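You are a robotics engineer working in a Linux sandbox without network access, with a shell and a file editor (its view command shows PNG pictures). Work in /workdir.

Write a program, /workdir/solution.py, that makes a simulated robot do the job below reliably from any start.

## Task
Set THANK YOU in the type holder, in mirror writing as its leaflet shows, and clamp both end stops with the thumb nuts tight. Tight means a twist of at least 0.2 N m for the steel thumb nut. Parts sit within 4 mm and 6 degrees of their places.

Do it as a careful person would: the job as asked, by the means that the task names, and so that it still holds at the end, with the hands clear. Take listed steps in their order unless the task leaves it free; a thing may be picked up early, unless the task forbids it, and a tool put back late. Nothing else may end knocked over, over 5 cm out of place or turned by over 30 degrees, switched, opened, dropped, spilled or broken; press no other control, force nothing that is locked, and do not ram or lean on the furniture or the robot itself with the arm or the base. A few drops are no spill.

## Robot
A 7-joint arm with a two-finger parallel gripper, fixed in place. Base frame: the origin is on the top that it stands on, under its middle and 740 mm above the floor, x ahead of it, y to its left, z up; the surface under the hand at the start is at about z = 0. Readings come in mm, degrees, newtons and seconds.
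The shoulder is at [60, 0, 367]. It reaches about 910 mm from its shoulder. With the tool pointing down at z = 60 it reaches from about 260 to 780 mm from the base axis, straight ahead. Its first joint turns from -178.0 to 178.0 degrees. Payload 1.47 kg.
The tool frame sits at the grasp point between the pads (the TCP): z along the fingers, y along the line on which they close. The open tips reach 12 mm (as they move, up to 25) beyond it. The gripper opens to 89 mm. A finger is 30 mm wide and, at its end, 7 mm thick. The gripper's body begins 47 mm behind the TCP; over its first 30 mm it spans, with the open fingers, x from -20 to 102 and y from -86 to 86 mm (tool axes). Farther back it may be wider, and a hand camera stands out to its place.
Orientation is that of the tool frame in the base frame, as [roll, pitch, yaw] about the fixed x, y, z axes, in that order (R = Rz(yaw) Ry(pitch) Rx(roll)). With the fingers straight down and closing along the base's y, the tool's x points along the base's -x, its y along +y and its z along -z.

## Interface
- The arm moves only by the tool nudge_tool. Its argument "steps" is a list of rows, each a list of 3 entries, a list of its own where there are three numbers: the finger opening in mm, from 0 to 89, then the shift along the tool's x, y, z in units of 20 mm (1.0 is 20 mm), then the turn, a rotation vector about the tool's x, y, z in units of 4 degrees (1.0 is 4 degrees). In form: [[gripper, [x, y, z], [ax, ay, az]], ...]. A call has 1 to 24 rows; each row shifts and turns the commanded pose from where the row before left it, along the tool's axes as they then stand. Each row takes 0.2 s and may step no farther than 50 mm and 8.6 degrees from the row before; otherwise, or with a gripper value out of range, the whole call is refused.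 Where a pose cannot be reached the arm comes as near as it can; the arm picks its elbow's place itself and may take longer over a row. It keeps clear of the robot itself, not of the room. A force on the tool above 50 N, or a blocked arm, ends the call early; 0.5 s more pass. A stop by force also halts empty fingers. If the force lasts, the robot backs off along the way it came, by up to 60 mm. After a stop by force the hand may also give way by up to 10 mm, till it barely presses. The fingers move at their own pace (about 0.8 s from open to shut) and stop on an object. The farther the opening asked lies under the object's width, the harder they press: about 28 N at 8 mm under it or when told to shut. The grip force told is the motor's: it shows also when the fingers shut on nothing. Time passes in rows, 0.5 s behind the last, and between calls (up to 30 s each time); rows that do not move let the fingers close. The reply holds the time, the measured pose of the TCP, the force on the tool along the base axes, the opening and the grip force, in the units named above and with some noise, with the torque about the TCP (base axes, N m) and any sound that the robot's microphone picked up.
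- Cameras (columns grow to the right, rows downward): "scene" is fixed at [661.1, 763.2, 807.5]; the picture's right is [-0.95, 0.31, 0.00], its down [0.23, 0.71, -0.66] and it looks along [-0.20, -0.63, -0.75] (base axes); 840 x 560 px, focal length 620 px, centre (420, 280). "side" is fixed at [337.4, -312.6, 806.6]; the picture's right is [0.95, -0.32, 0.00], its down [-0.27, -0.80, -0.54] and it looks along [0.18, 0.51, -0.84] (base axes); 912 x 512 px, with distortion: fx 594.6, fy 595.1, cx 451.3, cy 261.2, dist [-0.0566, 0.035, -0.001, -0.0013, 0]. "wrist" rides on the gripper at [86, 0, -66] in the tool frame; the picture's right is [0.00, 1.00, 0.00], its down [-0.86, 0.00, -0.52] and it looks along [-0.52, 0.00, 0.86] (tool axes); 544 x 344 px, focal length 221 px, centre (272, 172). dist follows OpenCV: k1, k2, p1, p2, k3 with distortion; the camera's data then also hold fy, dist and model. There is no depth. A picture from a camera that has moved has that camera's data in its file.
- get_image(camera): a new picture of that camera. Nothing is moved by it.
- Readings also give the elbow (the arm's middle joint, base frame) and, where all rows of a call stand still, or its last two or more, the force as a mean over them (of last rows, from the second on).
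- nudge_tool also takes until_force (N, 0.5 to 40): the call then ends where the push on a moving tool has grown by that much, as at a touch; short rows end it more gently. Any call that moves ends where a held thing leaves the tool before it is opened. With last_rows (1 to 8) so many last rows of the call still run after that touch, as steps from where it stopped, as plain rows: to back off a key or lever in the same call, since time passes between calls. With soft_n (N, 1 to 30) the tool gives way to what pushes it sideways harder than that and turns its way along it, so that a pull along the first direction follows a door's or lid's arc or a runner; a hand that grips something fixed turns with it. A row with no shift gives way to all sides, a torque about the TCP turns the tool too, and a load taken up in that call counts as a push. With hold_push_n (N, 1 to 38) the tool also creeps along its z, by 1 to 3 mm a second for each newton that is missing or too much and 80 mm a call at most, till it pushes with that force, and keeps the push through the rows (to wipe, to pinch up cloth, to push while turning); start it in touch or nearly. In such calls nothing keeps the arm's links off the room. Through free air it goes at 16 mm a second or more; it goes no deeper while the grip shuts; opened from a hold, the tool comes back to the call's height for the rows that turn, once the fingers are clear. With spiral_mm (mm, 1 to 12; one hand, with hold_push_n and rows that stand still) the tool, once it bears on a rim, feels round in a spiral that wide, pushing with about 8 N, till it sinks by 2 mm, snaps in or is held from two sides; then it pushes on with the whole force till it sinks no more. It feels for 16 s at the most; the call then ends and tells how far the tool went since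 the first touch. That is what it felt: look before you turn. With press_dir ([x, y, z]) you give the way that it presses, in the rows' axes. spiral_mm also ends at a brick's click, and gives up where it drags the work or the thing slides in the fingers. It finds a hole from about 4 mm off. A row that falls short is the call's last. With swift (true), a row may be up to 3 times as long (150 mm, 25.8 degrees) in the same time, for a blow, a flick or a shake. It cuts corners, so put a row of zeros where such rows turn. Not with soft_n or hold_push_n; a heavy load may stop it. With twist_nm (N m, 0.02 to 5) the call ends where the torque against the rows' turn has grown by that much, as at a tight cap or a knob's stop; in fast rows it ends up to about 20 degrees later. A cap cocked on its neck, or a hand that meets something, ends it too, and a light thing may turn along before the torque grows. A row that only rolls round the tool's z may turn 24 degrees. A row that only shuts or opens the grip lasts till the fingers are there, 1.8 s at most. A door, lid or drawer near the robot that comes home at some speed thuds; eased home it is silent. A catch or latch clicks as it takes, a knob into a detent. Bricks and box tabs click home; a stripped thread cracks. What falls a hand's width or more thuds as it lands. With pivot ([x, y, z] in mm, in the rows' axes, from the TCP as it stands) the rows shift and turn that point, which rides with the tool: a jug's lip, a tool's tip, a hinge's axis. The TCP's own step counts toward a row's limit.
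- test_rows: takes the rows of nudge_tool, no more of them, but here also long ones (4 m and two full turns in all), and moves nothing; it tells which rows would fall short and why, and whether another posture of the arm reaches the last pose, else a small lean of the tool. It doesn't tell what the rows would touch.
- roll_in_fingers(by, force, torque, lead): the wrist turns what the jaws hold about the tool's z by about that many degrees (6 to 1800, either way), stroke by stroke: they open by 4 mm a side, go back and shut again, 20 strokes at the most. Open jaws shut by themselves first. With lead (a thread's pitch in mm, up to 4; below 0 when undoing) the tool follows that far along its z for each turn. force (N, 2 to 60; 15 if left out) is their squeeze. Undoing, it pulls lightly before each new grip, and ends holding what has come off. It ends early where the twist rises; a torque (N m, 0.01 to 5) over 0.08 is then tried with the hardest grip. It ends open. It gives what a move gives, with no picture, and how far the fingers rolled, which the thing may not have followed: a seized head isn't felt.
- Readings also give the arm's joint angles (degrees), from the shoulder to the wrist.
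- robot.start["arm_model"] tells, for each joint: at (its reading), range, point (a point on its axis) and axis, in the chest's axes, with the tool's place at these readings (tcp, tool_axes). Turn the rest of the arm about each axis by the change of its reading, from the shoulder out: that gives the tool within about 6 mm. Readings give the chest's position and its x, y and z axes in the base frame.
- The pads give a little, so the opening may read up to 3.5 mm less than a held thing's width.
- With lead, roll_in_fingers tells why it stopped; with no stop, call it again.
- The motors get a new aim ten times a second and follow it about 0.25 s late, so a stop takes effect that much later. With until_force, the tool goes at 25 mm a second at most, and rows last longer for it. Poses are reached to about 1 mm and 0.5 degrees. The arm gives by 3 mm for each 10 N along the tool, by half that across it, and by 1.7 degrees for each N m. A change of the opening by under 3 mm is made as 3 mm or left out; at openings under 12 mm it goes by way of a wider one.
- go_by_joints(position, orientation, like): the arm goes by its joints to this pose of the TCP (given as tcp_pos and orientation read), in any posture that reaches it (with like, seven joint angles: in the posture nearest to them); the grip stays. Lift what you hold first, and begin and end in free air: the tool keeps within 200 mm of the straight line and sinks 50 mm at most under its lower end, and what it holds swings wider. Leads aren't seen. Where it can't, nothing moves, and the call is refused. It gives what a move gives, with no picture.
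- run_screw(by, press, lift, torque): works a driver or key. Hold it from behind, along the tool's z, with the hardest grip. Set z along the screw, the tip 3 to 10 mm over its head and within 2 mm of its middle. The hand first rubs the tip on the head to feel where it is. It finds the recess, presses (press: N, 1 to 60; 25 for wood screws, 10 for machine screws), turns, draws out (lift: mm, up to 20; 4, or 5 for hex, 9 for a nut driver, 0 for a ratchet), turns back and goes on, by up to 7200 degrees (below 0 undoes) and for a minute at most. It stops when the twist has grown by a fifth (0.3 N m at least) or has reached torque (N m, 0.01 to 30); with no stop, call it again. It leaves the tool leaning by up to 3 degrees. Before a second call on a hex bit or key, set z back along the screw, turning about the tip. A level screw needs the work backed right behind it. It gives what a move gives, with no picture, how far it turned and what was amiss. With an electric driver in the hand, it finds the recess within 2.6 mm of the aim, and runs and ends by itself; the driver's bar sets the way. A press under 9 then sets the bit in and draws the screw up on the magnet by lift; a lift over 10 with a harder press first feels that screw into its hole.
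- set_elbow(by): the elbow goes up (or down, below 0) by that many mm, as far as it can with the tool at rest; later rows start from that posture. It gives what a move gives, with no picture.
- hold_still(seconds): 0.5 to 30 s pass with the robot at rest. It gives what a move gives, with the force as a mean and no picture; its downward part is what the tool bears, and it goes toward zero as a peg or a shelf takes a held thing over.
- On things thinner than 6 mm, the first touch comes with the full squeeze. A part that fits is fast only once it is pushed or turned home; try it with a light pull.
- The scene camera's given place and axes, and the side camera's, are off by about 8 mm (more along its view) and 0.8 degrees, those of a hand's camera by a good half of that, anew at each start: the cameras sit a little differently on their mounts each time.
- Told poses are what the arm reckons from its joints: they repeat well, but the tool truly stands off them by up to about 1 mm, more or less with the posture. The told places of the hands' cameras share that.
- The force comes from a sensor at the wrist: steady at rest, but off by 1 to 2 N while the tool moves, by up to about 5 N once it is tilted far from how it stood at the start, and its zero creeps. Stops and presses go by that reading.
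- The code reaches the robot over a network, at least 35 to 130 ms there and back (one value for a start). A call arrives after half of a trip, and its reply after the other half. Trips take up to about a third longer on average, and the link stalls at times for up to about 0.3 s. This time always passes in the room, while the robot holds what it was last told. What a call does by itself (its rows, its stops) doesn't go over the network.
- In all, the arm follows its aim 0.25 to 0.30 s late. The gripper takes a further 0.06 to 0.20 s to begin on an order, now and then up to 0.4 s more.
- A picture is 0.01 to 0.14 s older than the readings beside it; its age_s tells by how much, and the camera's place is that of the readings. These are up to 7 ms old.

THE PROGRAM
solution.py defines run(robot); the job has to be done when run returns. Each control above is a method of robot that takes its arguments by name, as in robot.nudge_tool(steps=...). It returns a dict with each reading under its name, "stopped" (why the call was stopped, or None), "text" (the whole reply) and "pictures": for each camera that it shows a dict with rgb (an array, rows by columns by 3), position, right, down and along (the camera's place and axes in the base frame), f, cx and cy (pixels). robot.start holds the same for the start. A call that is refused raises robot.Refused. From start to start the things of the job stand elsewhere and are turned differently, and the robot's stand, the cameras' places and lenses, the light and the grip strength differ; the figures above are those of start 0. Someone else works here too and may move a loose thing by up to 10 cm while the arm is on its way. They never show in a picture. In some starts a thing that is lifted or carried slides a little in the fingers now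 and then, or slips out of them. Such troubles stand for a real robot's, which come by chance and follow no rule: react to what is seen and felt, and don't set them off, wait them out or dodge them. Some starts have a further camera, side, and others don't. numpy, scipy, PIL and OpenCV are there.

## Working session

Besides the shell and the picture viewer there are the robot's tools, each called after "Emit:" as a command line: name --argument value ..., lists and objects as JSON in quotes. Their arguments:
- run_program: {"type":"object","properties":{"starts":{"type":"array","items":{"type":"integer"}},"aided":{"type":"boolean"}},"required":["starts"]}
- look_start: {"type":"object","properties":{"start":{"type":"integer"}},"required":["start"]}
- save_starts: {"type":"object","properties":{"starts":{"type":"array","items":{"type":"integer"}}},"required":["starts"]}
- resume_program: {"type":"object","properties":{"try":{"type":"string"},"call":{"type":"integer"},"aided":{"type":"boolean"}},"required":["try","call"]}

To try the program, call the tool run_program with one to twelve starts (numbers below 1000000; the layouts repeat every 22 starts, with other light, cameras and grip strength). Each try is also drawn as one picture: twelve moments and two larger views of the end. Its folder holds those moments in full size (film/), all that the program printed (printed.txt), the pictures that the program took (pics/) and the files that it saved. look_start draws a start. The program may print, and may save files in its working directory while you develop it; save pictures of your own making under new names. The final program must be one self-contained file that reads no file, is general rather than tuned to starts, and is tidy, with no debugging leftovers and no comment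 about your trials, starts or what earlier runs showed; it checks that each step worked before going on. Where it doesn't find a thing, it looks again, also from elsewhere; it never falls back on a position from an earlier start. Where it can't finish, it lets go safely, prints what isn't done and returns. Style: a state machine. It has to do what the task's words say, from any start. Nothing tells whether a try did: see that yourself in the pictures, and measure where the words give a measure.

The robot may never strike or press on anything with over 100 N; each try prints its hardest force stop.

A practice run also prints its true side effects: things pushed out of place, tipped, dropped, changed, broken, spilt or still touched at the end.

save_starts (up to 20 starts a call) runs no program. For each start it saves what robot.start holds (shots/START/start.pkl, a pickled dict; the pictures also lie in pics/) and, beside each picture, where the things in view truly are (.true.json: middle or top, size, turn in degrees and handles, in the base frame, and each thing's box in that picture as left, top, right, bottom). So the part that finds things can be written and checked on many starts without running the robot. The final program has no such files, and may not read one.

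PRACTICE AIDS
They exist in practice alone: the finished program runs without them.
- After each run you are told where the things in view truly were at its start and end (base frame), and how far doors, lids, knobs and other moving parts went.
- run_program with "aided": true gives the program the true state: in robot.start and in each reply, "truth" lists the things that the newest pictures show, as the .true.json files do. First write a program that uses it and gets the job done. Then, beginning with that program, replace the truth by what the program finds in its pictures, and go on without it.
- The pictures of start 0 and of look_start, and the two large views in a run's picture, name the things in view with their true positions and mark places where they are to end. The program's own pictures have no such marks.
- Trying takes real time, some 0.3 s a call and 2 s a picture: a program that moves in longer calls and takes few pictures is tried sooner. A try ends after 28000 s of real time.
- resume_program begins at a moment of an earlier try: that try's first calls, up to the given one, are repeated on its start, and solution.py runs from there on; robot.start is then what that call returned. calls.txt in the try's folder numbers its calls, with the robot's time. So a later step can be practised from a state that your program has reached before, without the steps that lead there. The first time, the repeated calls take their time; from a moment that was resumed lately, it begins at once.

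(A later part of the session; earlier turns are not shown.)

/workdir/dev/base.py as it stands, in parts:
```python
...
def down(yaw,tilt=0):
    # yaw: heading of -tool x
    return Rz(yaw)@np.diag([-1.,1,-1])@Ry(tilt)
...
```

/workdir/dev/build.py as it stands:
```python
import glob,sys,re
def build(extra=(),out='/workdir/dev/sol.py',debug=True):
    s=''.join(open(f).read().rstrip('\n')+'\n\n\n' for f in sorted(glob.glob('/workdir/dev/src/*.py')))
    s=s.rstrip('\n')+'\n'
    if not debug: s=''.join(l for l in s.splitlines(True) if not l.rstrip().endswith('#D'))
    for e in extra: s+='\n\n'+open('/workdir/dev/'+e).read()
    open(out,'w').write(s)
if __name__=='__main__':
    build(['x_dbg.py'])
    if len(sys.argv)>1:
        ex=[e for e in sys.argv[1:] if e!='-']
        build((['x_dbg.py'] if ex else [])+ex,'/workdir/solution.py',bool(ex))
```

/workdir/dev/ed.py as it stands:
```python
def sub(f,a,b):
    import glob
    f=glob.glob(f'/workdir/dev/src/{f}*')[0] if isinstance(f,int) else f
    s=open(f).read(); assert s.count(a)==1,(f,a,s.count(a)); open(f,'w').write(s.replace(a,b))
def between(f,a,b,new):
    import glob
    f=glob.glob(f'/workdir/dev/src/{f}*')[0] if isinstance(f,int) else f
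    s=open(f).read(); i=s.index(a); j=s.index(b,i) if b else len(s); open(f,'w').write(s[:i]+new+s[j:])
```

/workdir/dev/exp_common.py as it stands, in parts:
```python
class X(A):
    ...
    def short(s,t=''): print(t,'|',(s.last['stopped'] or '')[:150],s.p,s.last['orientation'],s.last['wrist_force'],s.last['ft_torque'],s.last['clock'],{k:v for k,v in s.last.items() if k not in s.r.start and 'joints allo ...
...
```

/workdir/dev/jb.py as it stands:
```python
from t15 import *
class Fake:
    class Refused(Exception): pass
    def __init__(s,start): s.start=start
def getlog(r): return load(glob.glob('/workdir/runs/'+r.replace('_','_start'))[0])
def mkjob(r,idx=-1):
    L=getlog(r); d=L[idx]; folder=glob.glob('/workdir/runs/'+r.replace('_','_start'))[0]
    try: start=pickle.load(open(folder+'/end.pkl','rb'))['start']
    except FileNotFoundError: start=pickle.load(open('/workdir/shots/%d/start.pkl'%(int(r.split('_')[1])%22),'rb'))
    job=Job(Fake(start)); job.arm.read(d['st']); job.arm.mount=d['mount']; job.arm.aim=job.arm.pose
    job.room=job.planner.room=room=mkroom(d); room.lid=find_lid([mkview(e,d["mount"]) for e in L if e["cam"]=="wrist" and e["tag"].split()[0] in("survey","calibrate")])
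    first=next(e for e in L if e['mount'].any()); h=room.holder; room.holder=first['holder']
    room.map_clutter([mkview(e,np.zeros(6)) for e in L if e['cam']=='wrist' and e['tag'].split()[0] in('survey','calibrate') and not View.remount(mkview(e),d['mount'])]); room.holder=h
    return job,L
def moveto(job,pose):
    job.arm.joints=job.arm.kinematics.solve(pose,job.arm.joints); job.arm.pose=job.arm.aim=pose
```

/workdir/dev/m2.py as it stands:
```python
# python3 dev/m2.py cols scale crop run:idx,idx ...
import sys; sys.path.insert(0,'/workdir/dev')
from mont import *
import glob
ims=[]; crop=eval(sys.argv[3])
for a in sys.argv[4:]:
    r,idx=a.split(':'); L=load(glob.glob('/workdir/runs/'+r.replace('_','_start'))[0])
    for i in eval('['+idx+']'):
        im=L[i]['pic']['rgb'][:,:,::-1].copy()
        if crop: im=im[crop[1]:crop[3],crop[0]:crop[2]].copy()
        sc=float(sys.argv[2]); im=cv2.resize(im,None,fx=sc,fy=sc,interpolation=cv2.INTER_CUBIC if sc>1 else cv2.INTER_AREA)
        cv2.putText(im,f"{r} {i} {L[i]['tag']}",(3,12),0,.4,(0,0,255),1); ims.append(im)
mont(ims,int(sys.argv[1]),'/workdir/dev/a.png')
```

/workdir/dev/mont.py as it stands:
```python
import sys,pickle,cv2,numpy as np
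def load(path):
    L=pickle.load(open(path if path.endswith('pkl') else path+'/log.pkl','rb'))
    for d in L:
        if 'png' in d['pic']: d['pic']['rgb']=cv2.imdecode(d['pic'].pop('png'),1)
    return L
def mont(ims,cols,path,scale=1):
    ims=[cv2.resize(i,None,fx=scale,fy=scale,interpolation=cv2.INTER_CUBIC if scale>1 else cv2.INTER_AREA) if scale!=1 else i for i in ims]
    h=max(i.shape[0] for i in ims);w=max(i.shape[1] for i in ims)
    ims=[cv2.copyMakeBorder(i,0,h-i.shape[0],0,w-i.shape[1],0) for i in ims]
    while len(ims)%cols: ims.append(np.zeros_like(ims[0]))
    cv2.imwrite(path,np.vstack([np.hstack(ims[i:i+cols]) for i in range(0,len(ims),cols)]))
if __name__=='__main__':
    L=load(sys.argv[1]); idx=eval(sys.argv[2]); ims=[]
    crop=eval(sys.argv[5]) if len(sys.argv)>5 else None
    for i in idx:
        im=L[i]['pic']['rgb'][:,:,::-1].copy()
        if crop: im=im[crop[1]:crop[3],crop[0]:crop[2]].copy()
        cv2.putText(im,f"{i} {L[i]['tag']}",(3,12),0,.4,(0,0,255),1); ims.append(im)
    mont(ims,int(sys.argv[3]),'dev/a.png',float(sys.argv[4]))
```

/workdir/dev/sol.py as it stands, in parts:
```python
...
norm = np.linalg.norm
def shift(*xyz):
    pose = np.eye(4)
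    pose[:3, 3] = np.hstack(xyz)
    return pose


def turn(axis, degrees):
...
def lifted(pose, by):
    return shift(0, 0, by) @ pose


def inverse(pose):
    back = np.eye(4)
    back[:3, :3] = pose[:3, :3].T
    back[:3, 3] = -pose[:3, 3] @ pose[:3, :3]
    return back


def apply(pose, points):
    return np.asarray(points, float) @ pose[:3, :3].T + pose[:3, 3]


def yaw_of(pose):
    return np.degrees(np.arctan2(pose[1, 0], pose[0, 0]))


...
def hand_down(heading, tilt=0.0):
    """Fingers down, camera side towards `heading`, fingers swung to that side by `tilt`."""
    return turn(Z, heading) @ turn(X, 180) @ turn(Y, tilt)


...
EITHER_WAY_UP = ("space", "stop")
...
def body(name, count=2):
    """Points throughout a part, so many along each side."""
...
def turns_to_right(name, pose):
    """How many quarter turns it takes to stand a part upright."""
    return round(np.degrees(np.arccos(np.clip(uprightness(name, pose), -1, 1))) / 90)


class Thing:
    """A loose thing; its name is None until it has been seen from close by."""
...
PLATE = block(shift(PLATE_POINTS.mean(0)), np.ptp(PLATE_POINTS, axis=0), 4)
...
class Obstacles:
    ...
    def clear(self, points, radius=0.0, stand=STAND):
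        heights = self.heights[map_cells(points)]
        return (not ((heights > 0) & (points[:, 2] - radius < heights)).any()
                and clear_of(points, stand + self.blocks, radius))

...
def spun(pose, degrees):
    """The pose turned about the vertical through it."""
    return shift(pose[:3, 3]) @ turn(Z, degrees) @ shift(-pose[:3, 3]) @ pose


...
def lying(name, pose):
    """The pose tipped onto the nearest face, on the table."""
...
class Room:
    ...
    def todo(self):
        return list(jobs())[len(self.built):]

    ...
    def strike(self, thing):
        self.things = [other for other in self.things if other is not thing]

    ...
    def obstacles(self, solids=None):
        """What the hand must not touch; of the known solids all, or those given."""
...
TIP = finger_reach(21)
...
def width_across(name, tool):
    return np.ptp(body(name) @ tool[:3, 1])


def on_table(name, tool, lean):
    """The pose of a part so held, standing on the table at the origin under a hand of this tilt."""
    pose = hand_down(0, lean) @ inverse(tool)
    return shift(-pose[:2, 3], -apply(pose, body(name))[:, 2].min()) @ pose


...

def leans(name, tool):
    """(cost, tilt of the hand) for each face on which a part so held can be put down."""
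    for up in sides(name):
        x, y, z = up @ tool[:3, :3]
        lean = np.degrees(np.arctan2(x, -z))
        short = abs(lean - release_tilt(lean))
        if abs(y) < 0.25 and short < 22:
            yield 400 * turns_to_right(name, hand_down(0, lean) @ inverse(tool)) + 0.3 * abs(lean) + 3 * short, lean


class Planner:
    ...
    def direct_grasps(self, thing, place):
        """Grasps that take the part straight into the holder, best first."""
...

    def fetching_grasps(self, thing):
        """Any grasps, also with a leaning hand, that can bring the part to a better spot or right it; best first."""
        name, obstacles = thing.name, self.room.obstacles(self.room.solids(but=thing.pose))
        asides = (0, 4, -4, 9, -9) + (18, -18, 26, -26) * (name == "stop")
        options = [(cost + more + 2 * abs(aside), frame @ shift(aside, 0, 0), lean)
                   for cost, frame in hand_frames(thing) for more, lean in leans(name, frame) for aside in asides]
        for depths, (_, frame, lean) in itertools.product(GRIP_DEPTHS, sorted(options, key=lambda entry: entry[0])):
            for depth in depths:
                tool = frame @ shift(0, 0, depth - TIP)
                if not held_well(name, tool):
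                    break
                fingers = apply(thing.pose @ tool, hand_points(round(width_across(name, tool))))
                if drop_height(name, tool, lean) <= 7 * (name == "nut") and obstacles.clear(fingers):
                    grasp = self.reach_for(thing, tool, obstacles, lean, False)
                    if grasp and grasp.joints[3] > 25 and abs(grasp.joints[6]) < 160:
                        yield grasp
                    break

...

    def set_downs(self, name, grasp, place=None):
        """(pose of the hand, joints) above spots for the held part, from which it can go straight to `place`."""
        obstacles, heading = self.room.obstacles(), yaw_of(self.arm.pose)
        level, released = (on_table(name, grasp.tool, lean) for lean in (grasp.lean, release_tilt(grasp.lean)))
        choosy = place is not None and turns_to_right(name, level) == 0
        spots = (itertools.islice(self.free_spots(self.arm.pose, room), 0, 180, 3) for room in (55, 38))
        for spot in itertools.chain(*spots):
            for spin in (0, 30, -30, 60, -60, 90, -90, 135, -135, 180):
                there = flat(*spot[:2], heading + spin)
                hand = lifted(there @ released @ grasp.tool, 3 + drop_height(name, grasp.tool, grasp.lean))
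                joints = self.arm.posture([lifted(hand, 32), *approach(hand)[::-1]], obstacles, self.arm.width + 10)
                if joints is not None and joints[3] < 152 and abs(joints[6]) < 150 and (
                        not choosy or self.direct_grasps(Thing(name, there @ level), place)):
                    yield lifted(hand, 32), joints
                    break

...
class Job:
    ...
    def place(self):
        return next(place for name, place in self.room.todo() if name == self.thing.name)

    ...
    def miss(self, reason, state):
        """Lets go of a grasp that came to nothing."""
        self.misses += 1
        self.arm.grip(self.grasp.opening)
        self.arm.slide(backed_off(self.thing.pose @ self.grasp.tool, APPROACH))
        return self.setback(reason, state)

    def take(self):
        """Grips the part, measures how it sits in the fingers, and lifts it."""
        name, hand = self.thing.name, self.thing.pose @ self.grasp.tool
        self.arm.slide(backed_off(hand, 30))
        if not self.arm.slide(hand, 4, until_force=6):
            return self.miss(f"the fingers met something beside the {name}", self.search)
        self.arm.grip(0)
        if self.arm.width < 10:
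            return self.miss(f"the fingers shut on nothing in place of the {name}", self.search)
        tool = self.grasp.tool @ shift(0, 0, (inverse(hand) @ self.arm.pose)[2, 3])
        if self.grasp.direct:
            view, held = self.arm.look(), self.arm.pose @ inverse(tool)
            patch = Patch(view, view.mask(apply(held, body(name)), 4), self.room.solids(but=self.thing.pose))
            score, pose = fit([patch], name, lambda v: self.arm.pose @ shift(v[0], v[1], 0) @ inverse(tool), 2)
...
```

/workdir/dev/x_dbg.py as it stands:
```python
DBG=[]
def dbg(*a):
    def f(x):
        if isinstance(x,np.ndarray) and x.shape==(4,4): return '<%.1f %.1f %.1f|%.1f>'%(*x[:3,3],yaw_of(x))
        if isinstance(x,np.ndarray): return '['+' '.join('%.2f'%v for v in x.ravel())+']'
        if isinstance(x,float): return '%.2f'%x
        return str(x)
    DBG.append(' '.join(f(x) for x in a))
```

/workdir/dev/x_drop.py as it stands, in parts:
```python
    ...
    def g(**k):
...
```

```bash
cd /workdir/runs/057_start136; grep -n "DROP N" dbg.txt; awk '/DROP N/{f=1} f' dbg.txt | grep -v "pic \|stray\|things\|^inspect\|^choose\|look at\|  read" | cut -c1-170 | head -150
```

```text
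371:! DROP N 0.35 [-99.10 -430.70 92.10]
! DROP N 0.35 [-99.10 -430.70 92.10]
lost N <-101.0 -417.3 103.3|-108.6>
! 3 the N slipped out of the fingers
search N <-101.0 -417.0 133.9|-108.6>
examine N <-103.6 -423.8 200.1|146.3>
! examined N <-51.1 -304.7 8.0|25.3> [-1.00 -0.00 0.00] 0.19 3
review N <-62.2 -304.6 90.7|1.3>
  review 2 [True, True, True]
approach N <243.0 -143.2 156.2|-43.7>
  measured 0.21 <0.0 0.2 -0.7|0.0> False 27.00 75.00
take N <-71.6 -307.9 83.4|-172.2>
! 3 the N lies awkwardly
set_down N <-57.4 -305.4 79.5|-171.7>
  stopped nudge_tool stopped in row 20: the force on the tool changed by as much as [-142.2, -430.4, 28.4] [-1.1, 0.7, 0.1]
  put <-150.6 -451.5 12.4|-111.7> [-0.34 -0.00 0.94]
examine N <-126.5 -391.8 57.7|-111.5>
! examined N <-147.4 -445.7 10.5|68.6> [-0.00 -1.00 -0.00] 0.20 3
approach N <-143.2 -443.3 91.2|-131.7>
  measured 0.17 <-0.0 0.0 -0.4|0.0> False 32.00 0.00
take N <-147.2 -445.3 77.7|158.6>
! 3 the N lies awkwardly
set_down N <-147.1 -445.4 72.5|159.1>
  stopped nudge_tool stopped in row 20: the force on the tool changed by as much as [-150.0, -450.1, 27.5] [-0.6, 1.0, -0.4]
  put <-150.1 -450.1 10.4|69.1> [-0.00 -1.00 0.00]
examine N <-149.9 -450.1 77.6|159.1>
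! examined N <-150.9 -449.5 10.5|-110.1> [-0.00 1.00 -0.00] 0.22 3
approach N <-145.4 -460.4 89.0|113.9>
  measured 0.16 <0.4 0.0 0.0|-0.0> False 32.00 -0.00
take N <-150.7 -449.6 77.4|-20.2>
! 3 the N lies awkwardly
set_down N <-151.2 -449.8 72.6|-20.8>
  stopped nudge_tool stopped in row 19: the force on the tool changed by as much as [-149.9, -450.6, 27.6] [-0.3, 0.5, -0.5]
  put <-149.9 -450.6 10.4|-110.8> [-0.00 1.00 -0.00]
examine N <-150.1 -449.4 77.4|-20.8>
! examined N <-150.0 -450.3 10.5|69.1> [-0.00 -1.00 -0.00] 0.23 3
approach N <-149.5 -439.2 89.3|-90.6>
  measured 0.18 <0.0 0.0 -0.3|0.0> False 32.00 -0.00
take N <-149.6 -450.3 77.6|159.2>
! 3 the N lies awkwardly
set_down N <-149.1 -449.6 72.4|159.7>
  stopped nudge_tool stopped in row 20: the force on the tool changed by as much as [-149.9, -449.9, 27.4] [0.0, 0.5, -0.4]
  put <-149.9 -449.9 10.6|69.7> [0.00 -1.00 0.00]
examine N <-149.6 -449.7 77.4|159.7>
! examined N <-150.4 -449.3 10.5|69.8> [0.00 -1.00 -0.00] 0.20 3
approach N <-140.4 -443.0 89.6|-145.2>
  measured 0.17 <-0.4 0.0 -0.4|-0.0> False 32.00 0.00
take N <-150.7 -449.2 77.7|159.8>
! 3 the N lies awkwardly
set_down N <-150.2 -449.5 72.4|160.6>
  stopped nudge_tool stopped in row 20: the force on the tool changed by as much as [-150.3, -450.7, 27.9] [0.2, 1.0, -0.3]
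  put <-150.3 -450.7 10.4|70.6> [0.00 -1.00 -0.00]
examine N <-149.2 -449.6 77.5|160.6>
! examined N <-150.6 -450.2 10.5|71.0> [-0.00 -1.00 0.00] 0.21 3
approach N <-144.5 -440.2 88.8|-119.4>
  measured 0.17 <-0.4 0.0 -0.9|0.0> False 32.00 0.00
take N <-150.8 -450.1 77.8|161.2>
! 3 the N lies awkwardly
set_down N <-149.1 -450.3 72.9|160.7>
  stopped nudge_tool stopped in row 20: the force on the tool changed by as much as [-150.6, -450.4, 27.8] [-0.4, 0.4, 0.0]
  put <-150.6 -450.4 10.4|70.7> [0.00 -1.00 0.00]
examine N <-149.4 -449.9 77.7|160.7>
! examined N <-151.5 -449.6 10.5|-108.6> [0.00 1.00 0.00] 0.24 3
approach N <-141.2 -443.2 88.8|-144.3>
  measured 0.16 <0.1 0.0 -0.2|0.0> False 32.00 0.00
take N <-151.3 -449.4 77.6|-18.7>
! 3 the N lies awkwardly
set_down N <-150.9 -449.2 72.0|-19.3>
  stopped nudge_tool stopped in row 20: the force on the tool changed by as much as [-150.1, -450.7, 27.5] [-0.6, 0.1, 0.3]
  put <-150.1 -450.7 10.4|-109.3> [-0.00 1.00 -0.00]
examine N <-150.2 -449.5 77.7|-19.3>
! examined N <-150.2 -450.1 10.5|70.8> [-0.00 -1.00 -0.00] 0.22 3
approach N <-161.5 -452.8 88.8|11.0>
  measured 0.18 <0.0 0.0 -0.4|0.0> False 32.00 0.00
take N <-150.4 -450.1 77.9|160.7>
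! 3 the N lies awkwardly
set_down N <-149.3 -449.8 73.0|160.8>
  stopped nudge_tool stopped in row 20: the force on the tool changed by as much as [-150.1, -450.5, 28.0] [-0.3, 0.4, -0.1]
  put <-150.1 -450.5 10.5|70.9> [-0.00 -1.00 0.00]
examine N <-149.9 -450.2 78.0|160.9>
! examined N <-150.2 -449.9 10.5|-109.3> [0.00 1.00 0.00] 0.25 3
approach N <-141.1 -444.0 88.8|-144.0>
  measured 0.16 <0.5 0.0 -0.1|0.0> False 32.00 -0.00
take N <-150.3 -449.4 77.8|-19.1>
! 3 the N lies awkwardly
set_down N <-149.6 -449.6 73.1|-19.3>
  stopped nudge_tool stopped in row 20: the force on the tool changed by as much as [-150.2, -450.6, 27.7] [-0.6, 0.7, 0.1]
  put <-150.2 -450.6 10.5|-109.3> [0.00 1.00 0.00]
examine N <-149.8 -449.3 77.4|-19.2>
! examined N <-150.7 -450.5 10.5|-108.5> [-0.00 1.00 -0.00] 0.21 3
approach N <-145.9 -461.5 89.6|110.4>
  measured 0.15 <0.2 0.0 0.0|0.0> False 32.00 -0.00
take N <-150.6 -450.2 77.9|-18.6>
! 3 the N lies awkwardly
set_down N <-150.6 -450.1 72.4|-19.2>
  stopped nudge_tool stopped in row 20: the force on the tool changed by as much as [-150.2, -450.6, 27.7] [-0.7, 0.7, 0.3]
  put <-150.2 -450.6 10.4|-109.2> [-0.00 1.00 -0.00]
examine N <-149.6 -449.9 78.2|-19.1>
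! examined N <-149.6 -450.8 10.5|-109.3> [0.00 1.00 0.00] 0.17 3
approach N <-122.9 -447.5 84.8|-174.3>
  measured 0.16 <0.1 0.0 0.1|0.0> False 32.00 -0.00
take N <-149.1 -450.7 77.9|-19.3>
! 3 the N lies awkwardly
set_down N <-150.0 -450.5 72.8|-19.4>
  stopped nudge_tool stopped in row 20: the force on the tool changed by as much as [-150.0, -450.4, 27.7] [-0.1, 0.5, 0.5]
  put <-150.0 -450.4 10.5|-109.4> [-0.00 1.00 -0.00]
examine N <-150.0 -449.8 77.6|-19.4>
! examined N <-149.6 -450.5 10.5|-109.7> [-0.00 1.00 0.00] 0.18 3
approach N <-125.8 -436.7 85.8|-149.4>
  measured 0.17 <0.1 0.0 -0.0|-0.0> False 32.00 -0.00
take N <-149.9 -450.2 78.0|-19.6>
! 3 the N lies awkwardly
set_down N <-149.7 -450.6 72.7|-19.7>
  stopped nudge_tool stopped in row 20: the force on the tool changed by as much as [-150.0, -450.0, 27.2] [-0.1, 1.0, 0.3]
  put <-150.1 -450.0 10.5|-109.7> [0.00 1.00 0.00]
examine N <-150.0 -449.6 77.2|-19.7>
! examined N <-150.3 -449.8 10.5|-109.4> [0.00 1.00 0.00] 0.20 3
approach N <-143.2 -441.0 89.4|-124.6>
  measured 0.17 <0.4 0.0 -0.2|0.0> False 32.00 0.00
take N <-150.2 -449.8 78.3|-19.4>
! 3 the N lies awkwardly
set_down N <-150.3 -450.1 73.0|-19.5>
  stopped nudge_tool stopped in row 20: the force on the tool changed by as much as [-150.2, -450.2, 28.0] [-0.3, 0.3, 0.0]
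  put <-150.2 -450.2 10.5|-109.5> [0.00 1.00 0.00]
examine N <-149.9 -449.0 77.8|-19.5>
! examined N <-150.4 -449.9 10.5|70.4> [-0.00 -1.00 -0.00] 0.22 3
approach N <-148.0 -439.3 89.2|-99.6>
  measured 0.18 <0.1 0.0 -0.8|-0.0> False 32.00 0.00
take N <-150.1 -449.5 77.4|160.6>
! 3 the N lies awkwardly
set_down N <-150.1 -450.0 73.2|160.6>
  stopped nudge_tool stopped in row 20: the force on the tool changed by as much as [-150.4, -450.2, 27.8] [-0.4, 0.2, -0.2]
  put <-150.4 -450.2 10.3|70.6> [-0.00 -1.00 0.00]
examine N <-149.9 -450.0 77.8|160.7>
! examined N <-150.9 -449.8 10.5|-108.2> [0.00 1.00 -0.00] 0.23 3
approach N <-161.8 -451.5 88.9|6.0>
  measured 0.15 <0.2 0.0 -0.4|0.0> False 32.00 -0.00
take N <-150.8 -449.6 78.1|-18.0>
! 3 the N lies awkwardly
set_down N <-150.6 -450.0 72.7|-19.0>
  stopped nudge_tool stopped in row 20: the force on the tool changed by as much as [-150.5, -450.4, 27.5] [-0.6, 0.3, 0.1]
  put <-150.5 -450.4 10.4|-109.0> [-0.00 1.00 -0.00]
examine N <-149.8 -449.8 77.2|-19.0>
! examined N <-150.5 -449.5 10.5|-109.0> [0.00 1.00 -0.00] 0.19 3
approach N <-144.0 -440.0 89.3|-124.0>
  measured 0.16 <0.5 0.0 -0.1|0.0> False 32.00 -0.00
take N <-149.9 -449.5 77.8|-19.0>
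! 3 the N lies awkwardly
set_down N <-150.0 -449.6 72.4|-19.1>
  stopped nudge_tool stopped in row 20: the force on the tool changed by as much as [-150.2, -450.8, 27.4] [-0.4, 0.8, 0.6]
  put <-150.2 -450.7 10.7|-109.1> [-0.00 1.00 0.00]
```

View /workdir/runs/057_start136/film.png

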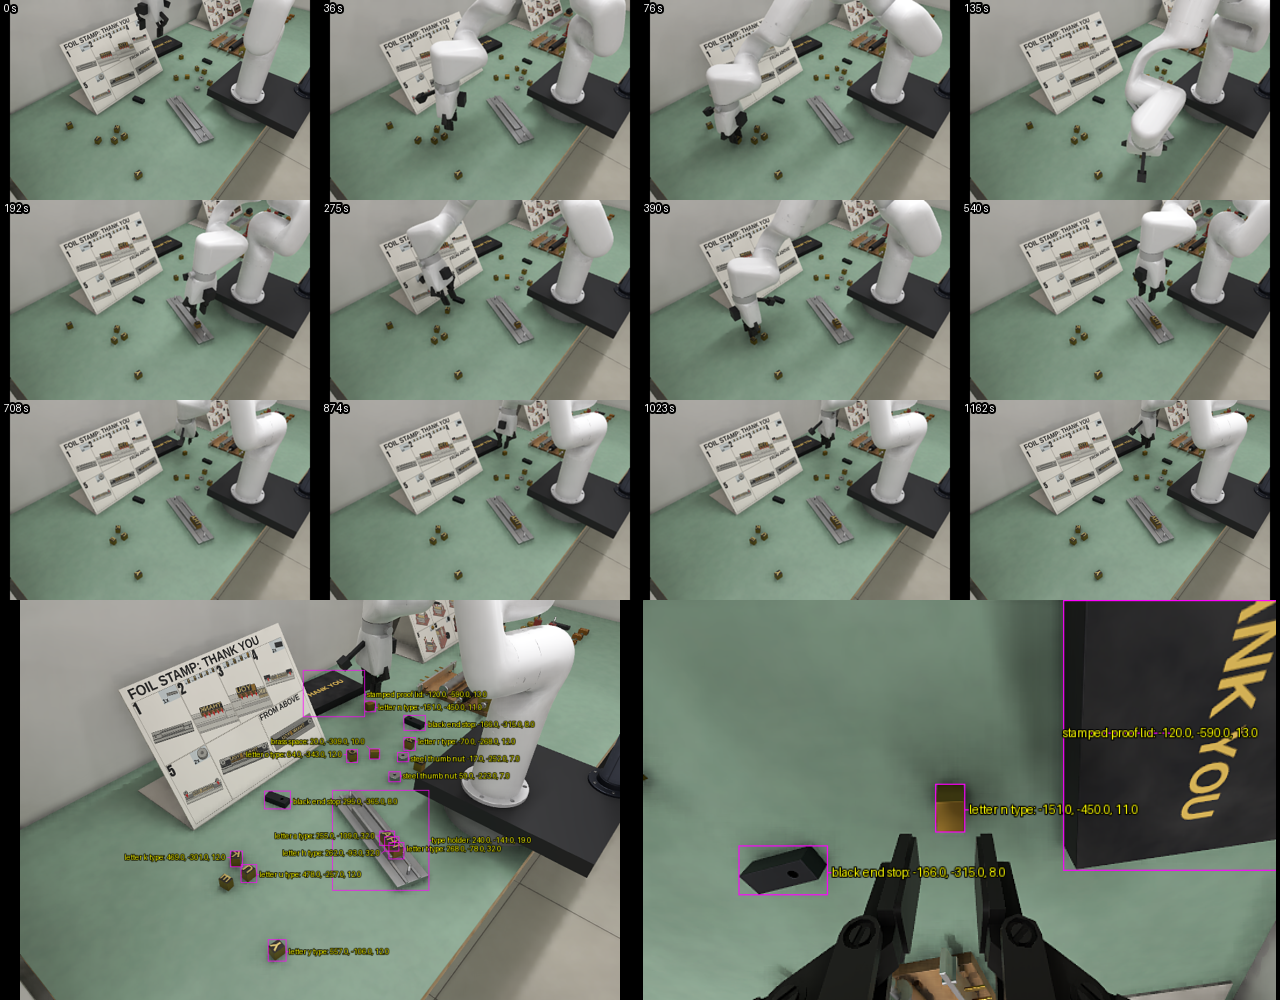

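```bash
cd /workdir/runs/057_start136; ls -la; awk '/DROP A/{f=1} /DROP N/{f=0} f' dbg.txt | grep -v "stray\|things\|^inspect\|^choose\|look at\|  read" | cut -c1-170 | head -110;  awk '/DROP N/{f=1} f' dbg.txt | head -50 | cut -c1-170
```

```text
total 49124
drwxr-xr-x   4 agent agent     4096 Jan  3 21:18 .
drwxr-xr-x 164 agent agent     4096 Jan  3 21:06 ..
-rw-r--r--   1 agent agent    17716 Jan  1  1970 calls.txt
-rw-r--r--   1 agent agent    34389 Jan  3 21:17 dbg.txt
-rw-r--r--   1 agent agent     7016 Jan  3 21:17 end.pkl
drwxr-xr-x   2 agent agent     4096 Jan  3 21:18 film
-rw-r--r--   1 agent agent  1313030 Jan  1  1970 film.png
-rw-r--r--   1 agent agent 48771562 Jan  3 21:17 log.pkl
drwxr-xr-x   2 agent agent    20480 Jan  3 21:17 pics
-rw-r--r--   1 agent agent      377 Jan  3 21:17 printed.txt
-rw-r--r--   1 agent agent   107217 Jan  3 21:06 solution.py
! DROP A 0.42 [499.20 -335.60 108.20]
lost A <520.1 -352.6 116.8|71.0>
! 2 the A slipped out of the fingers
search A <519.9 -352.5 146.2|71.0>
  pic 57 call 213
  pic 58 call 215
examine A <522.7 -346.2 200.1|-34.0>
  pic 59 call 217
  pic 60 call 219
  pic 61 call 221
! examined A <498.9 -304.8 10.5|168.7> [-0.00 -1.00 -0.00] 0.27 3
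review A <500.4 -293.9 96.8|-79.1>
  pic 62 call 223
  pic 63 call 225
  review 2 [True, True]
approach A <242.8 -142.7 156.6|-43.7>
  pic 64 call 229
  measured 0.19 <0.1 0.0 0.1|0.0> False 29.00 -0.00
take A <499.0 -304.9 82.7|-11.5>
  stopped nudge_tool stopped in row 8: the force on the tool changed by as much as  [498.6, -305.3, 39.2] [0.5, -0.2, -0.3]
! 2 the fingers met something beside the A
search A <498.4 -305.0 83.1|-11.6>
  pic 65 call 235
  pic 66 call 237
examine A <498.4 -305.6 201.1|-91.5>
  pic 67 call 239
  pic 68 call 241
  pic 69 call 243
! examined A <498.8 -304.8 10.5|169.3> [-0.00 -1.00 -0.00] 0.22 3
approach A <503.2 -290.1 85.9|-111.6>
  pic 70 call 246
  measured 0.18 <0.0 0.0 0.4|0.0> False 29.00 -0.00
take A <498.6 -304.3 82.8|-10.6>
  stopped nudge_tool stopped in row 8: the force on the tool changed by as much as  [498.9, -305.8, 38.5] [0.7, 0.1, 0.0]
! 2 the fingers met something beside the A
search A <498.2 -304.0 82.5|-11.4>
  pic 71 call 252
  pic 72 call 254
examine A <498.7 -305.3 200.0|-66.5>
  pic 73 call 256
  pic 74 call 258
  pic 75 call 260
! examined A <498.9 -305.1 10.5|168.6> [-0.00 -1.00 -0.00] 0.30 3
approach A <492.8 -291.0 85.7|-61.9>
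  pic 76 call 263
  measured 0.32 <-0.4 0.0 -0.3|-0.0> False 29.00 0.00
take A <499.0 -305.2 82.3|168.6>
  stopped nudge_tool stopped in row 8: the force on the tool changed by as much as  [499.6, -305.6, 38.5] [0.5, 0.5, -0.2]
! 2 the fingers met something beside the A
search A <498.6 -304.1 82.5|168.6>
  pic 77 call 269
  pic 78 call 271
examine A <499.7 -304.5 200.2|38.6>
  pic 79 call 273
  pic 80 call 275
  pic 81 call 277
! examined A <499.0 -305.1 10.5|169.1> [-0.00 -1.00 -0.00] 0.33 3
approach A <493.6 -298.3 90.3|-31.5>
  pic 82 call 280
  measured 0.32 <-0.3 0.0 -0.2|0.0> False 29.00 0.00
take A <499.1 -305.2 82.4|169.1>
! 2 the A lies awkwardly
set_down A <499.3 -304.6 76.9|168.5>
  stopped nudge_tool stopped in row 20: the force on the tool changed by as much as [549.9, -350.1, 32.4] [0.1, 0.5, 0.0]
  put <549.8 -350.1 10.4|-161.5> [0.00 -1.00 -0.00]
examine A <549.1 -350.0 81.6|-161.5>
  pic 83 call 290
  pic 84 call 292
  pic 85 call 294
! examined A <549.5 -349.8 10.5|-161.1> [-0.00 -1.00 -0.00] 0.19 3
approach A <552.8 -338.8 89.4|-106.5>
  pic 86 call 297
  measured 0.21 <0.4 0.0 -0.8|0.0> False 34.00 65.00
take A <560.4 -381.3 81.2|-71.0>
! 2 the A lies awkwardly
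set_down A <552.5 -359.9 81.3|-71.7>
  stopped nudge_tool stopped in row 20: the force on the tool changed by as much as [533.1, -334.9, 28.3] [1.1, -0.1, -0.9]
  put <550.4 -350.3 12.2|-131.6> [-0.00 -0.17 0.99]
examine A <501.4 -307.4 56.9|-41.7>
  pic 87 call 312
  pic 88 call 314
  pic 89 call 316
! examined A <548.4 -348.5 11.5|-131.9> [-0.00 0.00 1.00] 0.35 3
approach A <544.5 -340.7 91.3|-61.8>
  pic 90 call 320
  measured 0.24 <-0.4 -0.1 0.0|0.5> True 37.00 0
take A <553.9 -343.0 85.8|-132.0>
  pic 91 call 324
  gripped -0.10 0.29 [-0.22 0.01 0.00]
carry A <552.8 -342.3 80.3|-131.4>
  pic 92 call 327
  slide 0 0.89
  holder <-0.5 -0.0 0.0|-0.1>
insert_type A <251.8 -116.5 93.1|66.2>
  stopped nudge_tool stopped in row 10: the force on the tool changed by as much as [250.3, -121.2, 60.9] [0.4, 0.3, -1.2]
  down [-4.27 -0.14 5.79] [0.40 0.30 -1.20]
  stopped nudge_tool stopped in row 7: the force on the tool changed by as much as  [249.9, -120.8, 54.9] [-0.6, 0.9, 0.0]
  down [-4.07 0.38 -0.21] [-0.60 0.90 0.00]
  slid [0.17 0.38 0.24] [-1.70 0.50 -0.90]
check A <252.0 -117.1 105.4|66.7>
  pic 93 call 335
approach N <252.0 -117.1 105.4|66.7>
  pic 94 call 341
  measured 0.26 <0.2 0.5 0.0|-0.1> True 37.00 0
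take N <-99.4 -432.1 86.2|-108.8>
  pic 95 call 345
  gripped -0.10 0.36 [-1.42 -0.31 0.00]
carry N <-99.1 -430.4 80.4|-108.7>
! DROP N 0.35 [-99.10 -430.70 92.10]
lost N <-101.0 -417.3 103.3|-108.6>
! 3 the N slipped out of the fingers
search N <-101.0 -417.0 133.9|-108.6>
  pic 96 call 353
  pic 97 call 355
  stray [-51.00 -303.79 12.00] 1.80
  stray [-63.00 -343.79 50.00] 0.71
examine N <-103.6 -423.8 200.1|146.3>
  pic 98 call 357
  pic 99 call 359
  pic 100 call 361
  stray [-50.20 -302.99 7.00] 2.62
  stray [-74.20 -329.39 50.00] 1.30
  stray [-11.80 -305.39 50.00] 0.86
! examined N <-51.1 -304.7 8.0|25.3> [-1.00 -0.00 0.00] 0.19 3
inspect N <-62.2 -304.6 90.7|1.3>
  things None[3, -106] K[472, -305] E[516, -270] U[479, -257] stop[295, -366] space[20, -309] nut[59, -224] O[65, -343] R[-70, -271] V[-9, -200] nut[-17, -252] stop[-165,
choose N <-62.2 -304.6 90.7|1.3>
review N <-62.2 -304.6 90.7|1.3>
  pic 101 call 363
  pic 102 call 365
  review 2 [True, True, True]
choose N <243.0 -143.2 156.2|-43.7>
approach N <243.0 -143.2 156.2|-43.7>
  pic 103 call 369
  measured 0.21 <0.0 0.2 -0.7|0.0> False 27.00 75.00
take N <-71.6 -307.9 83.4|-172.2>
! 3 the N lies awkwardly
set_down N <-57.4 -305.4 79.5|-171.7>
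  stopped nudge_tool stopped in row 20: the force on the tool changed by as much as [-142.2, -430.4, 28.4] [-1.1, 0.7, 0.1]
  put <-150.6 -451.5 12.4|-111.7> [-0.34 -0.00 0.94]
examine N <-126.5 -391.8 57.7|-111.5>
  pic 104 call 385
  pic 105 call 387
  pic 106 call 391
  stray [-147.43 -445.94 12.00] 2.46
  stray [-176.23 -474.74 50.00] 0.82
! examined N <-147.4 -445.7 10.5|68.6> [-0.00 -1.00 -0.00] 0.20 3
inspect N <-143.2 -443.3 91.2|-131.7>
  things None[3, -106] K[472, -305] E[516, -270] U[479, -257] stop[295, -366] space[20, -309] nut[59, -224] O[65, -343] R[-70, -271] V[-9, -200] nut[-17, -252] stop[-165,
choose N <-143.2 -443.3 91.2|-131.7>
approach N <-143.2 -443.3 91.2|-131.7>
  pic 107 call 396
  measured 0.17 <-0.0 0.0 -0.4|0.0> False 32.00 0.00
take N <-147.2 -445.3 77.7|158.6>
! 3 the N lies awkwardly
set_down N <-147.1 -445.4 72.5|159.1>
  stopped nudge_tool stopped in row 20: the force on the tool changed by as much as [-150.0, -450.1, 27.5] [-0.6, 1.0, -0.4]
  put <-150.1 -450.1 10.4|69.1> [-0.00 -1.00 0.00]
```

```bash
cd /workdir/dev; cat > t67.py <<'EOF'
from jb import *
L=getlog('057_136')
for i in (56,61,64,69,75,81,100,103,104,106):
    print(i,[(short(t['name']),t['centre'],t['yaw'],t['tilt']) for t in L[i]['truth'] if short(t['name']) in 'AKEN'],[(n,p[:2,3].round().tolist(),round(yaw_of(p))) for n,p in L[i]['things'] if n and n in 'KE'])
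EOF
python3 t67.py; python3 m2.py 3 1 None 057_136:59,60,64,98,99,103,104,105,106
```

```text
Traceback (most recent call last):
  File "/workdir/dev/t67.py", line 4, in <module>
    print(i,[(short(t['name']),t['centre'],t['yaw'],t['tilt']) for t in L[i]['truth'] if short(t['name']) in 'AKEN'],[(n,p[:2,3].round().tolist(),round(yaw_of(p))) for n,p in L[i]['things'] if n and n in 'KE'])
                                                                                         ^^^^^^^^^^^^^^^^^^^^^^^^^^
TypeError: 'in <string>' requires string as left operand, not NoneType
```

View /workdir/dev/a.png

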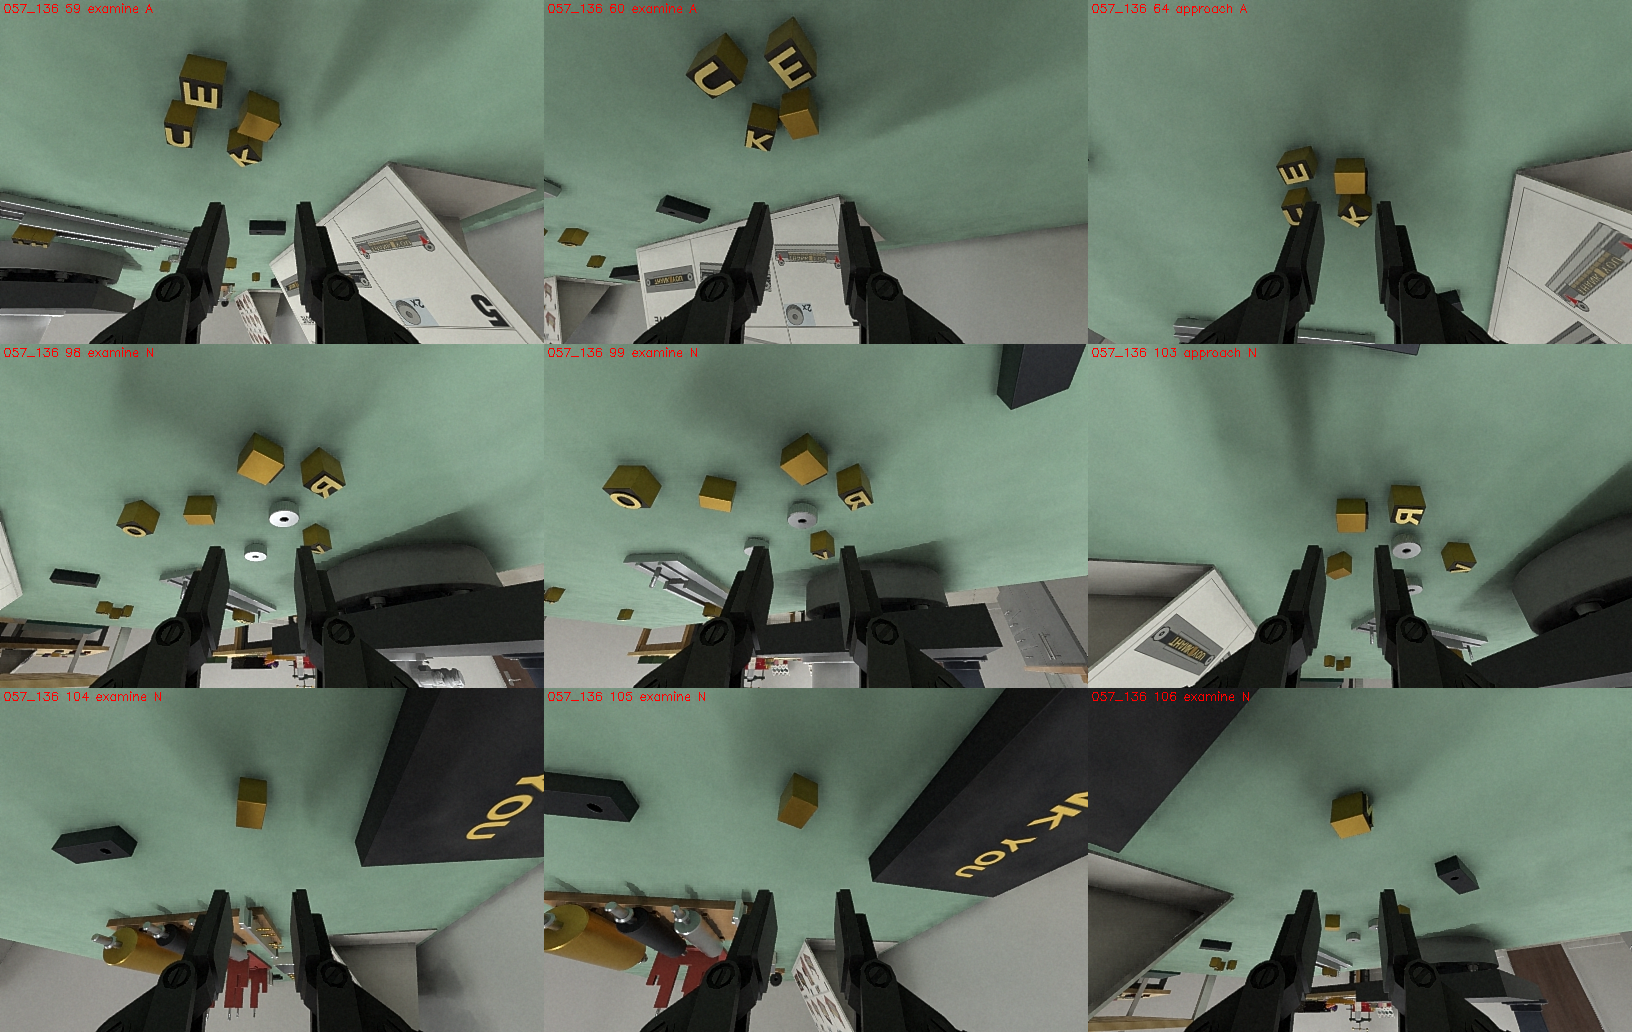

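```bash
cd /workdir/dev; cat > /tmp/e4.py <<'EOF'
import sys; sys.path.insert(0,'/workdir/dev')
from ed import *
sub(80,'''return self.miss(f"the fingers met something beside the {name}", self.search)''','''return self.miss(f"the fingers met something beside the {name}", self.free_up)''')
sub(70,'''def leans(name, tool):
    """(cost, tilt of the hand) for each face on which a part so held can be put down."""
''','''def leans(name, tool, most_turns):
    """(cost, tilt of the hand) for each face on which a part so held can be put down, so many turns from upright."""
''')
sub(70,'''            yield 400 * turns_to_right(name, hand_down(0, lean) @ inverse(tool)) + 0.3 * abs(lean) + 3 * short, lean
''','''            turns = turns_to_right(name, hand_down(0, lean) @ inverse(tool))
            if turns <= most_turns:
                yield 400 * turns + 0.3 * abs(lean) + 3 * short, lean
''')
sub(70,"    def fetching_grasps(self, thing):","    def fetching_grasps(self, thing, most_turns=2):")
sub(70,"""        options = [(cost + more + 2 * abs(aside), frame @ shift(aside, 0, 0), lean)
                   for cost, frame in hand_frames(thing) for more, lean in leans(name, frame) for aside in asides]
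""","""        options = [(cost + more + 2 * abs(aside), frame @ shift(aside, 0, 0), lean)
                   for cost, frame in hand_frames(thing) for more, lean in leans(name, frame, most_turns)
                   for aside in asides]
""")
sub(70,'''    def set_downs(self, name, grasp, place=None):
        """(pose of the hand, joints) above spots for the held part, from which it can go straight to `place`."""
''','''    def leads_on(self, thing, place):
        """True if the part can go straight to its place from here, or at least be turned further upright."""
        turns = turns_to_right(thing.name, thing.pose)
        return any(self.fetching_grasps(thing, turns - 1) if turns else self.direct_grasps(thing, place))

    def set_downs(self, name, grasp, place=None):
        """(pose of the hand, joints) above spots for the held part; given its place, only spots that lead on to it."""
''')
sub(70,"""        choosy = place is not None and turns_to_right(name, level) == 0
""","")
sub(70,"not choosy or self.direct_grasps(Thing(name, there @ level), place)):","place is None or self.leads_on(Thing(name, there @ level), place)):")
EOF
python3 /tmp/e4.py; python3 build.py; cat > t68.py <<'EOF'
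from jb import *
job,L=mkjob('057_136',107)
R=job.room; P=job.planner
th=[t for t in R.things if t.name=='N'][0]; job.thing=th
t0=time.time(); g=next(P.fetching_grasps(th)); print('first',g.lean,time.time()-t0)
t0=time.time(); gs=list(itertools.islice(P.fetching_grasps(th,0),3)); print('righting',[(g.lean,(inverse(g.tool)[2,3]-TIP).round(1)) for g in gs],time.time()-t0)
R.strike(th); moveto(job,lifted(th.pose@g.tool,45)); job.arm.width=16
t0=time.time(); h,j=next(P.set_downs('N',g,job.place())); p=lifted(h,-35)@inverse(g.tool); print(p[:3,3].round(),yaw_of(p),time.time()-t0)
for k in range(8):
    rng=np.random.default_rng(k); q=shift(rng.normal(size=2)*0.7,0)@spun(p,rng.normal()*1.5)
    g2=next(P.fetching_grasps(Thing('N',q))); print(round(g2.lean),turns_to_right('N',on_table('N',g2.tool,g2.lean)),end=' | ')
EOF
timeout 550 python3 t68.py
```

```text
first -1.1581791372700015e-16 0.0528101921081543
righting [] 0.04372382164001465
[-150. -450.   10.] 8.556347536992803 0.18863749504089355
55 0 | 55 0 | 55 0 | 55 0 | 55 0 | 55 0 | 55 0 | 55 0 | 
```

```bash
cd /workdir/dev; ls /workdir/runs/05[3-5]*/log.pkl | wc -l; cat > t69.py <<'EOF'
# plan-only simulation: how many regrasps does a part lying any way need?
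from jb import *
import sol
rng=np.random.default_rng(int(sys.argv[1]))
for r in sys.argv[2:]:
    L=getlog(r); idx=next(i for i,e in enumerate(L) if e['tag'].startswith('approach'))
    job,L=mkjob(r,idx); R=job.room; P=job.planner; allthings=list(R.things); out=[]
    for trial in range(10):
        src=allthings[rng.integers(len(allthings))]
        if src.name not in dict(R.todo()): continue
        name=src.name; R.things=[t for t in allthings if t is not src]
        for _ in range(100):
            xy=src.pose[:2,3]+rng.random()*(R.holder[:2,3]-src.pose[:2,3])+rng.normal(size=2)*50
            pose=shift(xy,0); pose[:3,:3]=Rotation.random(random_state=rng.integers(1e9)).as_matrix()
            if name=='nut' : pose=pose@turn(Z,np.degrees(np.arctan2(pose[2,1],pose[2,0])))
            pose=lying(name,pose)
            if name in EITHER_WAY_UP and pose[2,2]<-0.5: pose=pose@turn(X,180)
            if R.obstacles().clear(apply(pose,body(name,4))+2*Z,0,[PLATE]) and norm(xy)>130: break
        th=Thing(name,pose); job.thing=th; place=job.place(); t0=time.time(); steps=[]
        for step in range(8):
            if P.direct_grasps(th,place): break
            g=next(P.fetching_grasps(th),None)
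            if g is None: steps.append('NOGRASP%s'%th.pose[:2,3].round()); break
            job.arm.joints=g.joints; job.arm.pose=job.arm.aim=lifted(th.pose@g.tool,45); job.arm.width=width_across(name,g.tool)
            c=next(P.set_downs(name,g,place),None); fb=c is None
            c=c or next(P.set_downs(name,g),None)
            if c is None: steps.append('NOSPOT'); break
            p=c[0]@inverse(g.tool)
            if name=='nut' and abs(p[2,2])<0.7: p=p@turn(Z,np.degrees(np.arctan2(p[2,1],p[2,0])))
            p=lying(name,p); p=shift(rng.normal(size=2)*1.5,0)@spun(p,rng.normal()*2)
            if name in EITHER_WAY_UP and p[2,2]<-0.5: p=p@turn(X,180)
            steps.append(str(turns_to_right(name,p))+'f'*fb); th=Thing(name,p)
        else: steps.append('LOOP')
        out.append('%s%d:%s(%.0fs)'%(name,turns_to_right(name,pose),','.join(steps),time.time()-t0))
    print(r,' '.join(out),flush=True)
EOF
(timeout 570 python3 t69.py 1 $(ls -d /workdir/runs/05[3-5]*/log.pkl | sed 's/.*runs\///; s/_start/_/; s/\/log.pkl//' | awk 'NR%2') > o0.txt 2>&1 &
timeout 570 python3 t69.py 2 $(ls -d /workdir/runs/05[3-5]*/log.pkl | sed 's/.*runs\///; s/_start/_/; s/\/log.pkl//' | awk 'NR%2==0') > o1.txt 2>&1; wait); cat o0.txt o1.txt
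```

```text
24
053_110 space1:0(0s) Y2:1,0(0s) Y2:1,0(0s) stop1:0(0s) T1:0(0s) T1:0(0s) U1:0(0s) nut1:0(0s) H1:0(0s)
054_112 T1:0(0s) A0:(0s) K2:1,0(0s) space1:1,0(0s) nut1:0(0s) A0:0(0s) stop1:0f(3s) H0:0(0s)
054_114 nut1:0(1s) Y1:0(0s) O0:(0s) stop0:0(0s) nut1:0(1s) space1:0(1s) Y2:1,0(0s) A1:0(1s)
054_116 U2:1,0(0s) space1:0f(2s) space1:NOGRASP[ 46. 181.](1s) nut1:0(0s) U1:0(0s) space1:1,0f(3s)
054_118 U2:1,0(0s) O2:1,0(1s) K1:1,0(0s) nut1:0(0s) nut1:0(0s) A0:(0s) O2:1,0(1s) U1:0(0s)
054_120 stop1:0(0s) stop1:0(0s) nut1:0(1s) nut1:0(1s) O2:1,0(1s) T1:0(0s) T0:(0s) nut1:0(0s)
054_122 U0:(0s) K0:(0s) nut2:1,0(1s) stop1:0(0s) Y0:(0s) N2:1,0(0s) O1:1,0(1s)
055_124 Y0:(0s) stop0:(0s) N1:0(0s) nut2:1,0(1s) nut1:0(0s) K0:0(0s) nut1:0(0s) Y1:0(0s)
055_126 K1:1,0(1s) nut1:0(0s) nut0:(0s) stop1:0(0s) A0:0(0s) nut0:(0s) O1:1,0(0s) T1:0(0s)
055_128 nut1:0(0s) O0:0(0s) T1:0(0s) stop1:1,0f(4s) T1:0(0s) H2:1,0(0s) H1:1,0(1s)
055_131 N1:1,0(0s) stop1:0(0s) O1:1,0(0s) space1:0f(3s) Y1:0(0s) U1:0(0s) nut0:(0s)
055_133 Y1:0(0s) stop1:0f(2s) Y2:1,0(0s) nut2:1,0(1s) N0:(0s) H0:0(0s) A2:1,0(0s) H2:1,0(0s)
054_111 O2:1,0(0s) stop1:0f(3s) Y1:0(0s) T2:1,0(0s) nut1:0(0s) T1:1,0(0s) nut1:0(1s)
054_113 H0:(0s) H1:1,0(1s) H2:1,0(0s) T1:0(0s) K1:0(0s) space0:0(0s) Y0:(0s) U1:0(0s) space0:(0s)
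054_115 A1:0(0s) U1:0(0s) A1:1,0(0s) stop1:0f(2s) stop1:0(0s) K0:(0s) stop1:0f(4s) Y1:0(0s) stop1:0(0s)
054_117 stop0:(0s) nut1:0(1s) H1:1,0(0s) Y1:1,0(1s) nut2:1,0(1s) stop1:0(0s) K2:1,0(0s) nut1:0(1s)
054_119 K1:NOGRASP[100. 202.](1s) stop1:0(0s) stop1:0(0s) H1:0(0s) T1:0(0s)
054_121 A2:1,0(0s) stop0:(0s) nut1:0(0s) nut1:0(1s) stop1:0f(3s)
055_123 O2:1,0(0s) stop1:1,0(0s) nut1:0(0s) O1:1,0(1s) space1:0(0s) nut0:(0s) nut1:0(0s) K0:(0s) N1:0(0s) H1:0(0s)
055_125 stop1:0f(3s) nut2:1,0(1s) nut1:1,0(1s) H2:1,0(1s) stop1:0(1s) K1:1,0(0s)
055_127 H1:0(0s) H1:0(0s) N2:1,0(0s) K2:1,0(0s) nut0:(0s) stop1:0f(2s) stop1:0(0s) A0:(0s) stop1:0(0s)
055_129 nut1:0(1s) stop0:0(0s) nut1:0(1s) T0:0(0s) nut2:1,0(1s) Y2:1,0(0s) nut2:1,0(2s)
055_132 U2:1,0(0s) H1:1,0(0s) H1:1,0(1s) Y0:0(0s) H1:0(0s) nut0:(0s) stop1:0(0s) H1:0(0s)
055_134 stop1:0(0s) A1:0(0s) O0:0(0s) K2:1,0(0s) nut1:0(0s) T1:0(0s) O1:0(0s) A1:0(0s)
```

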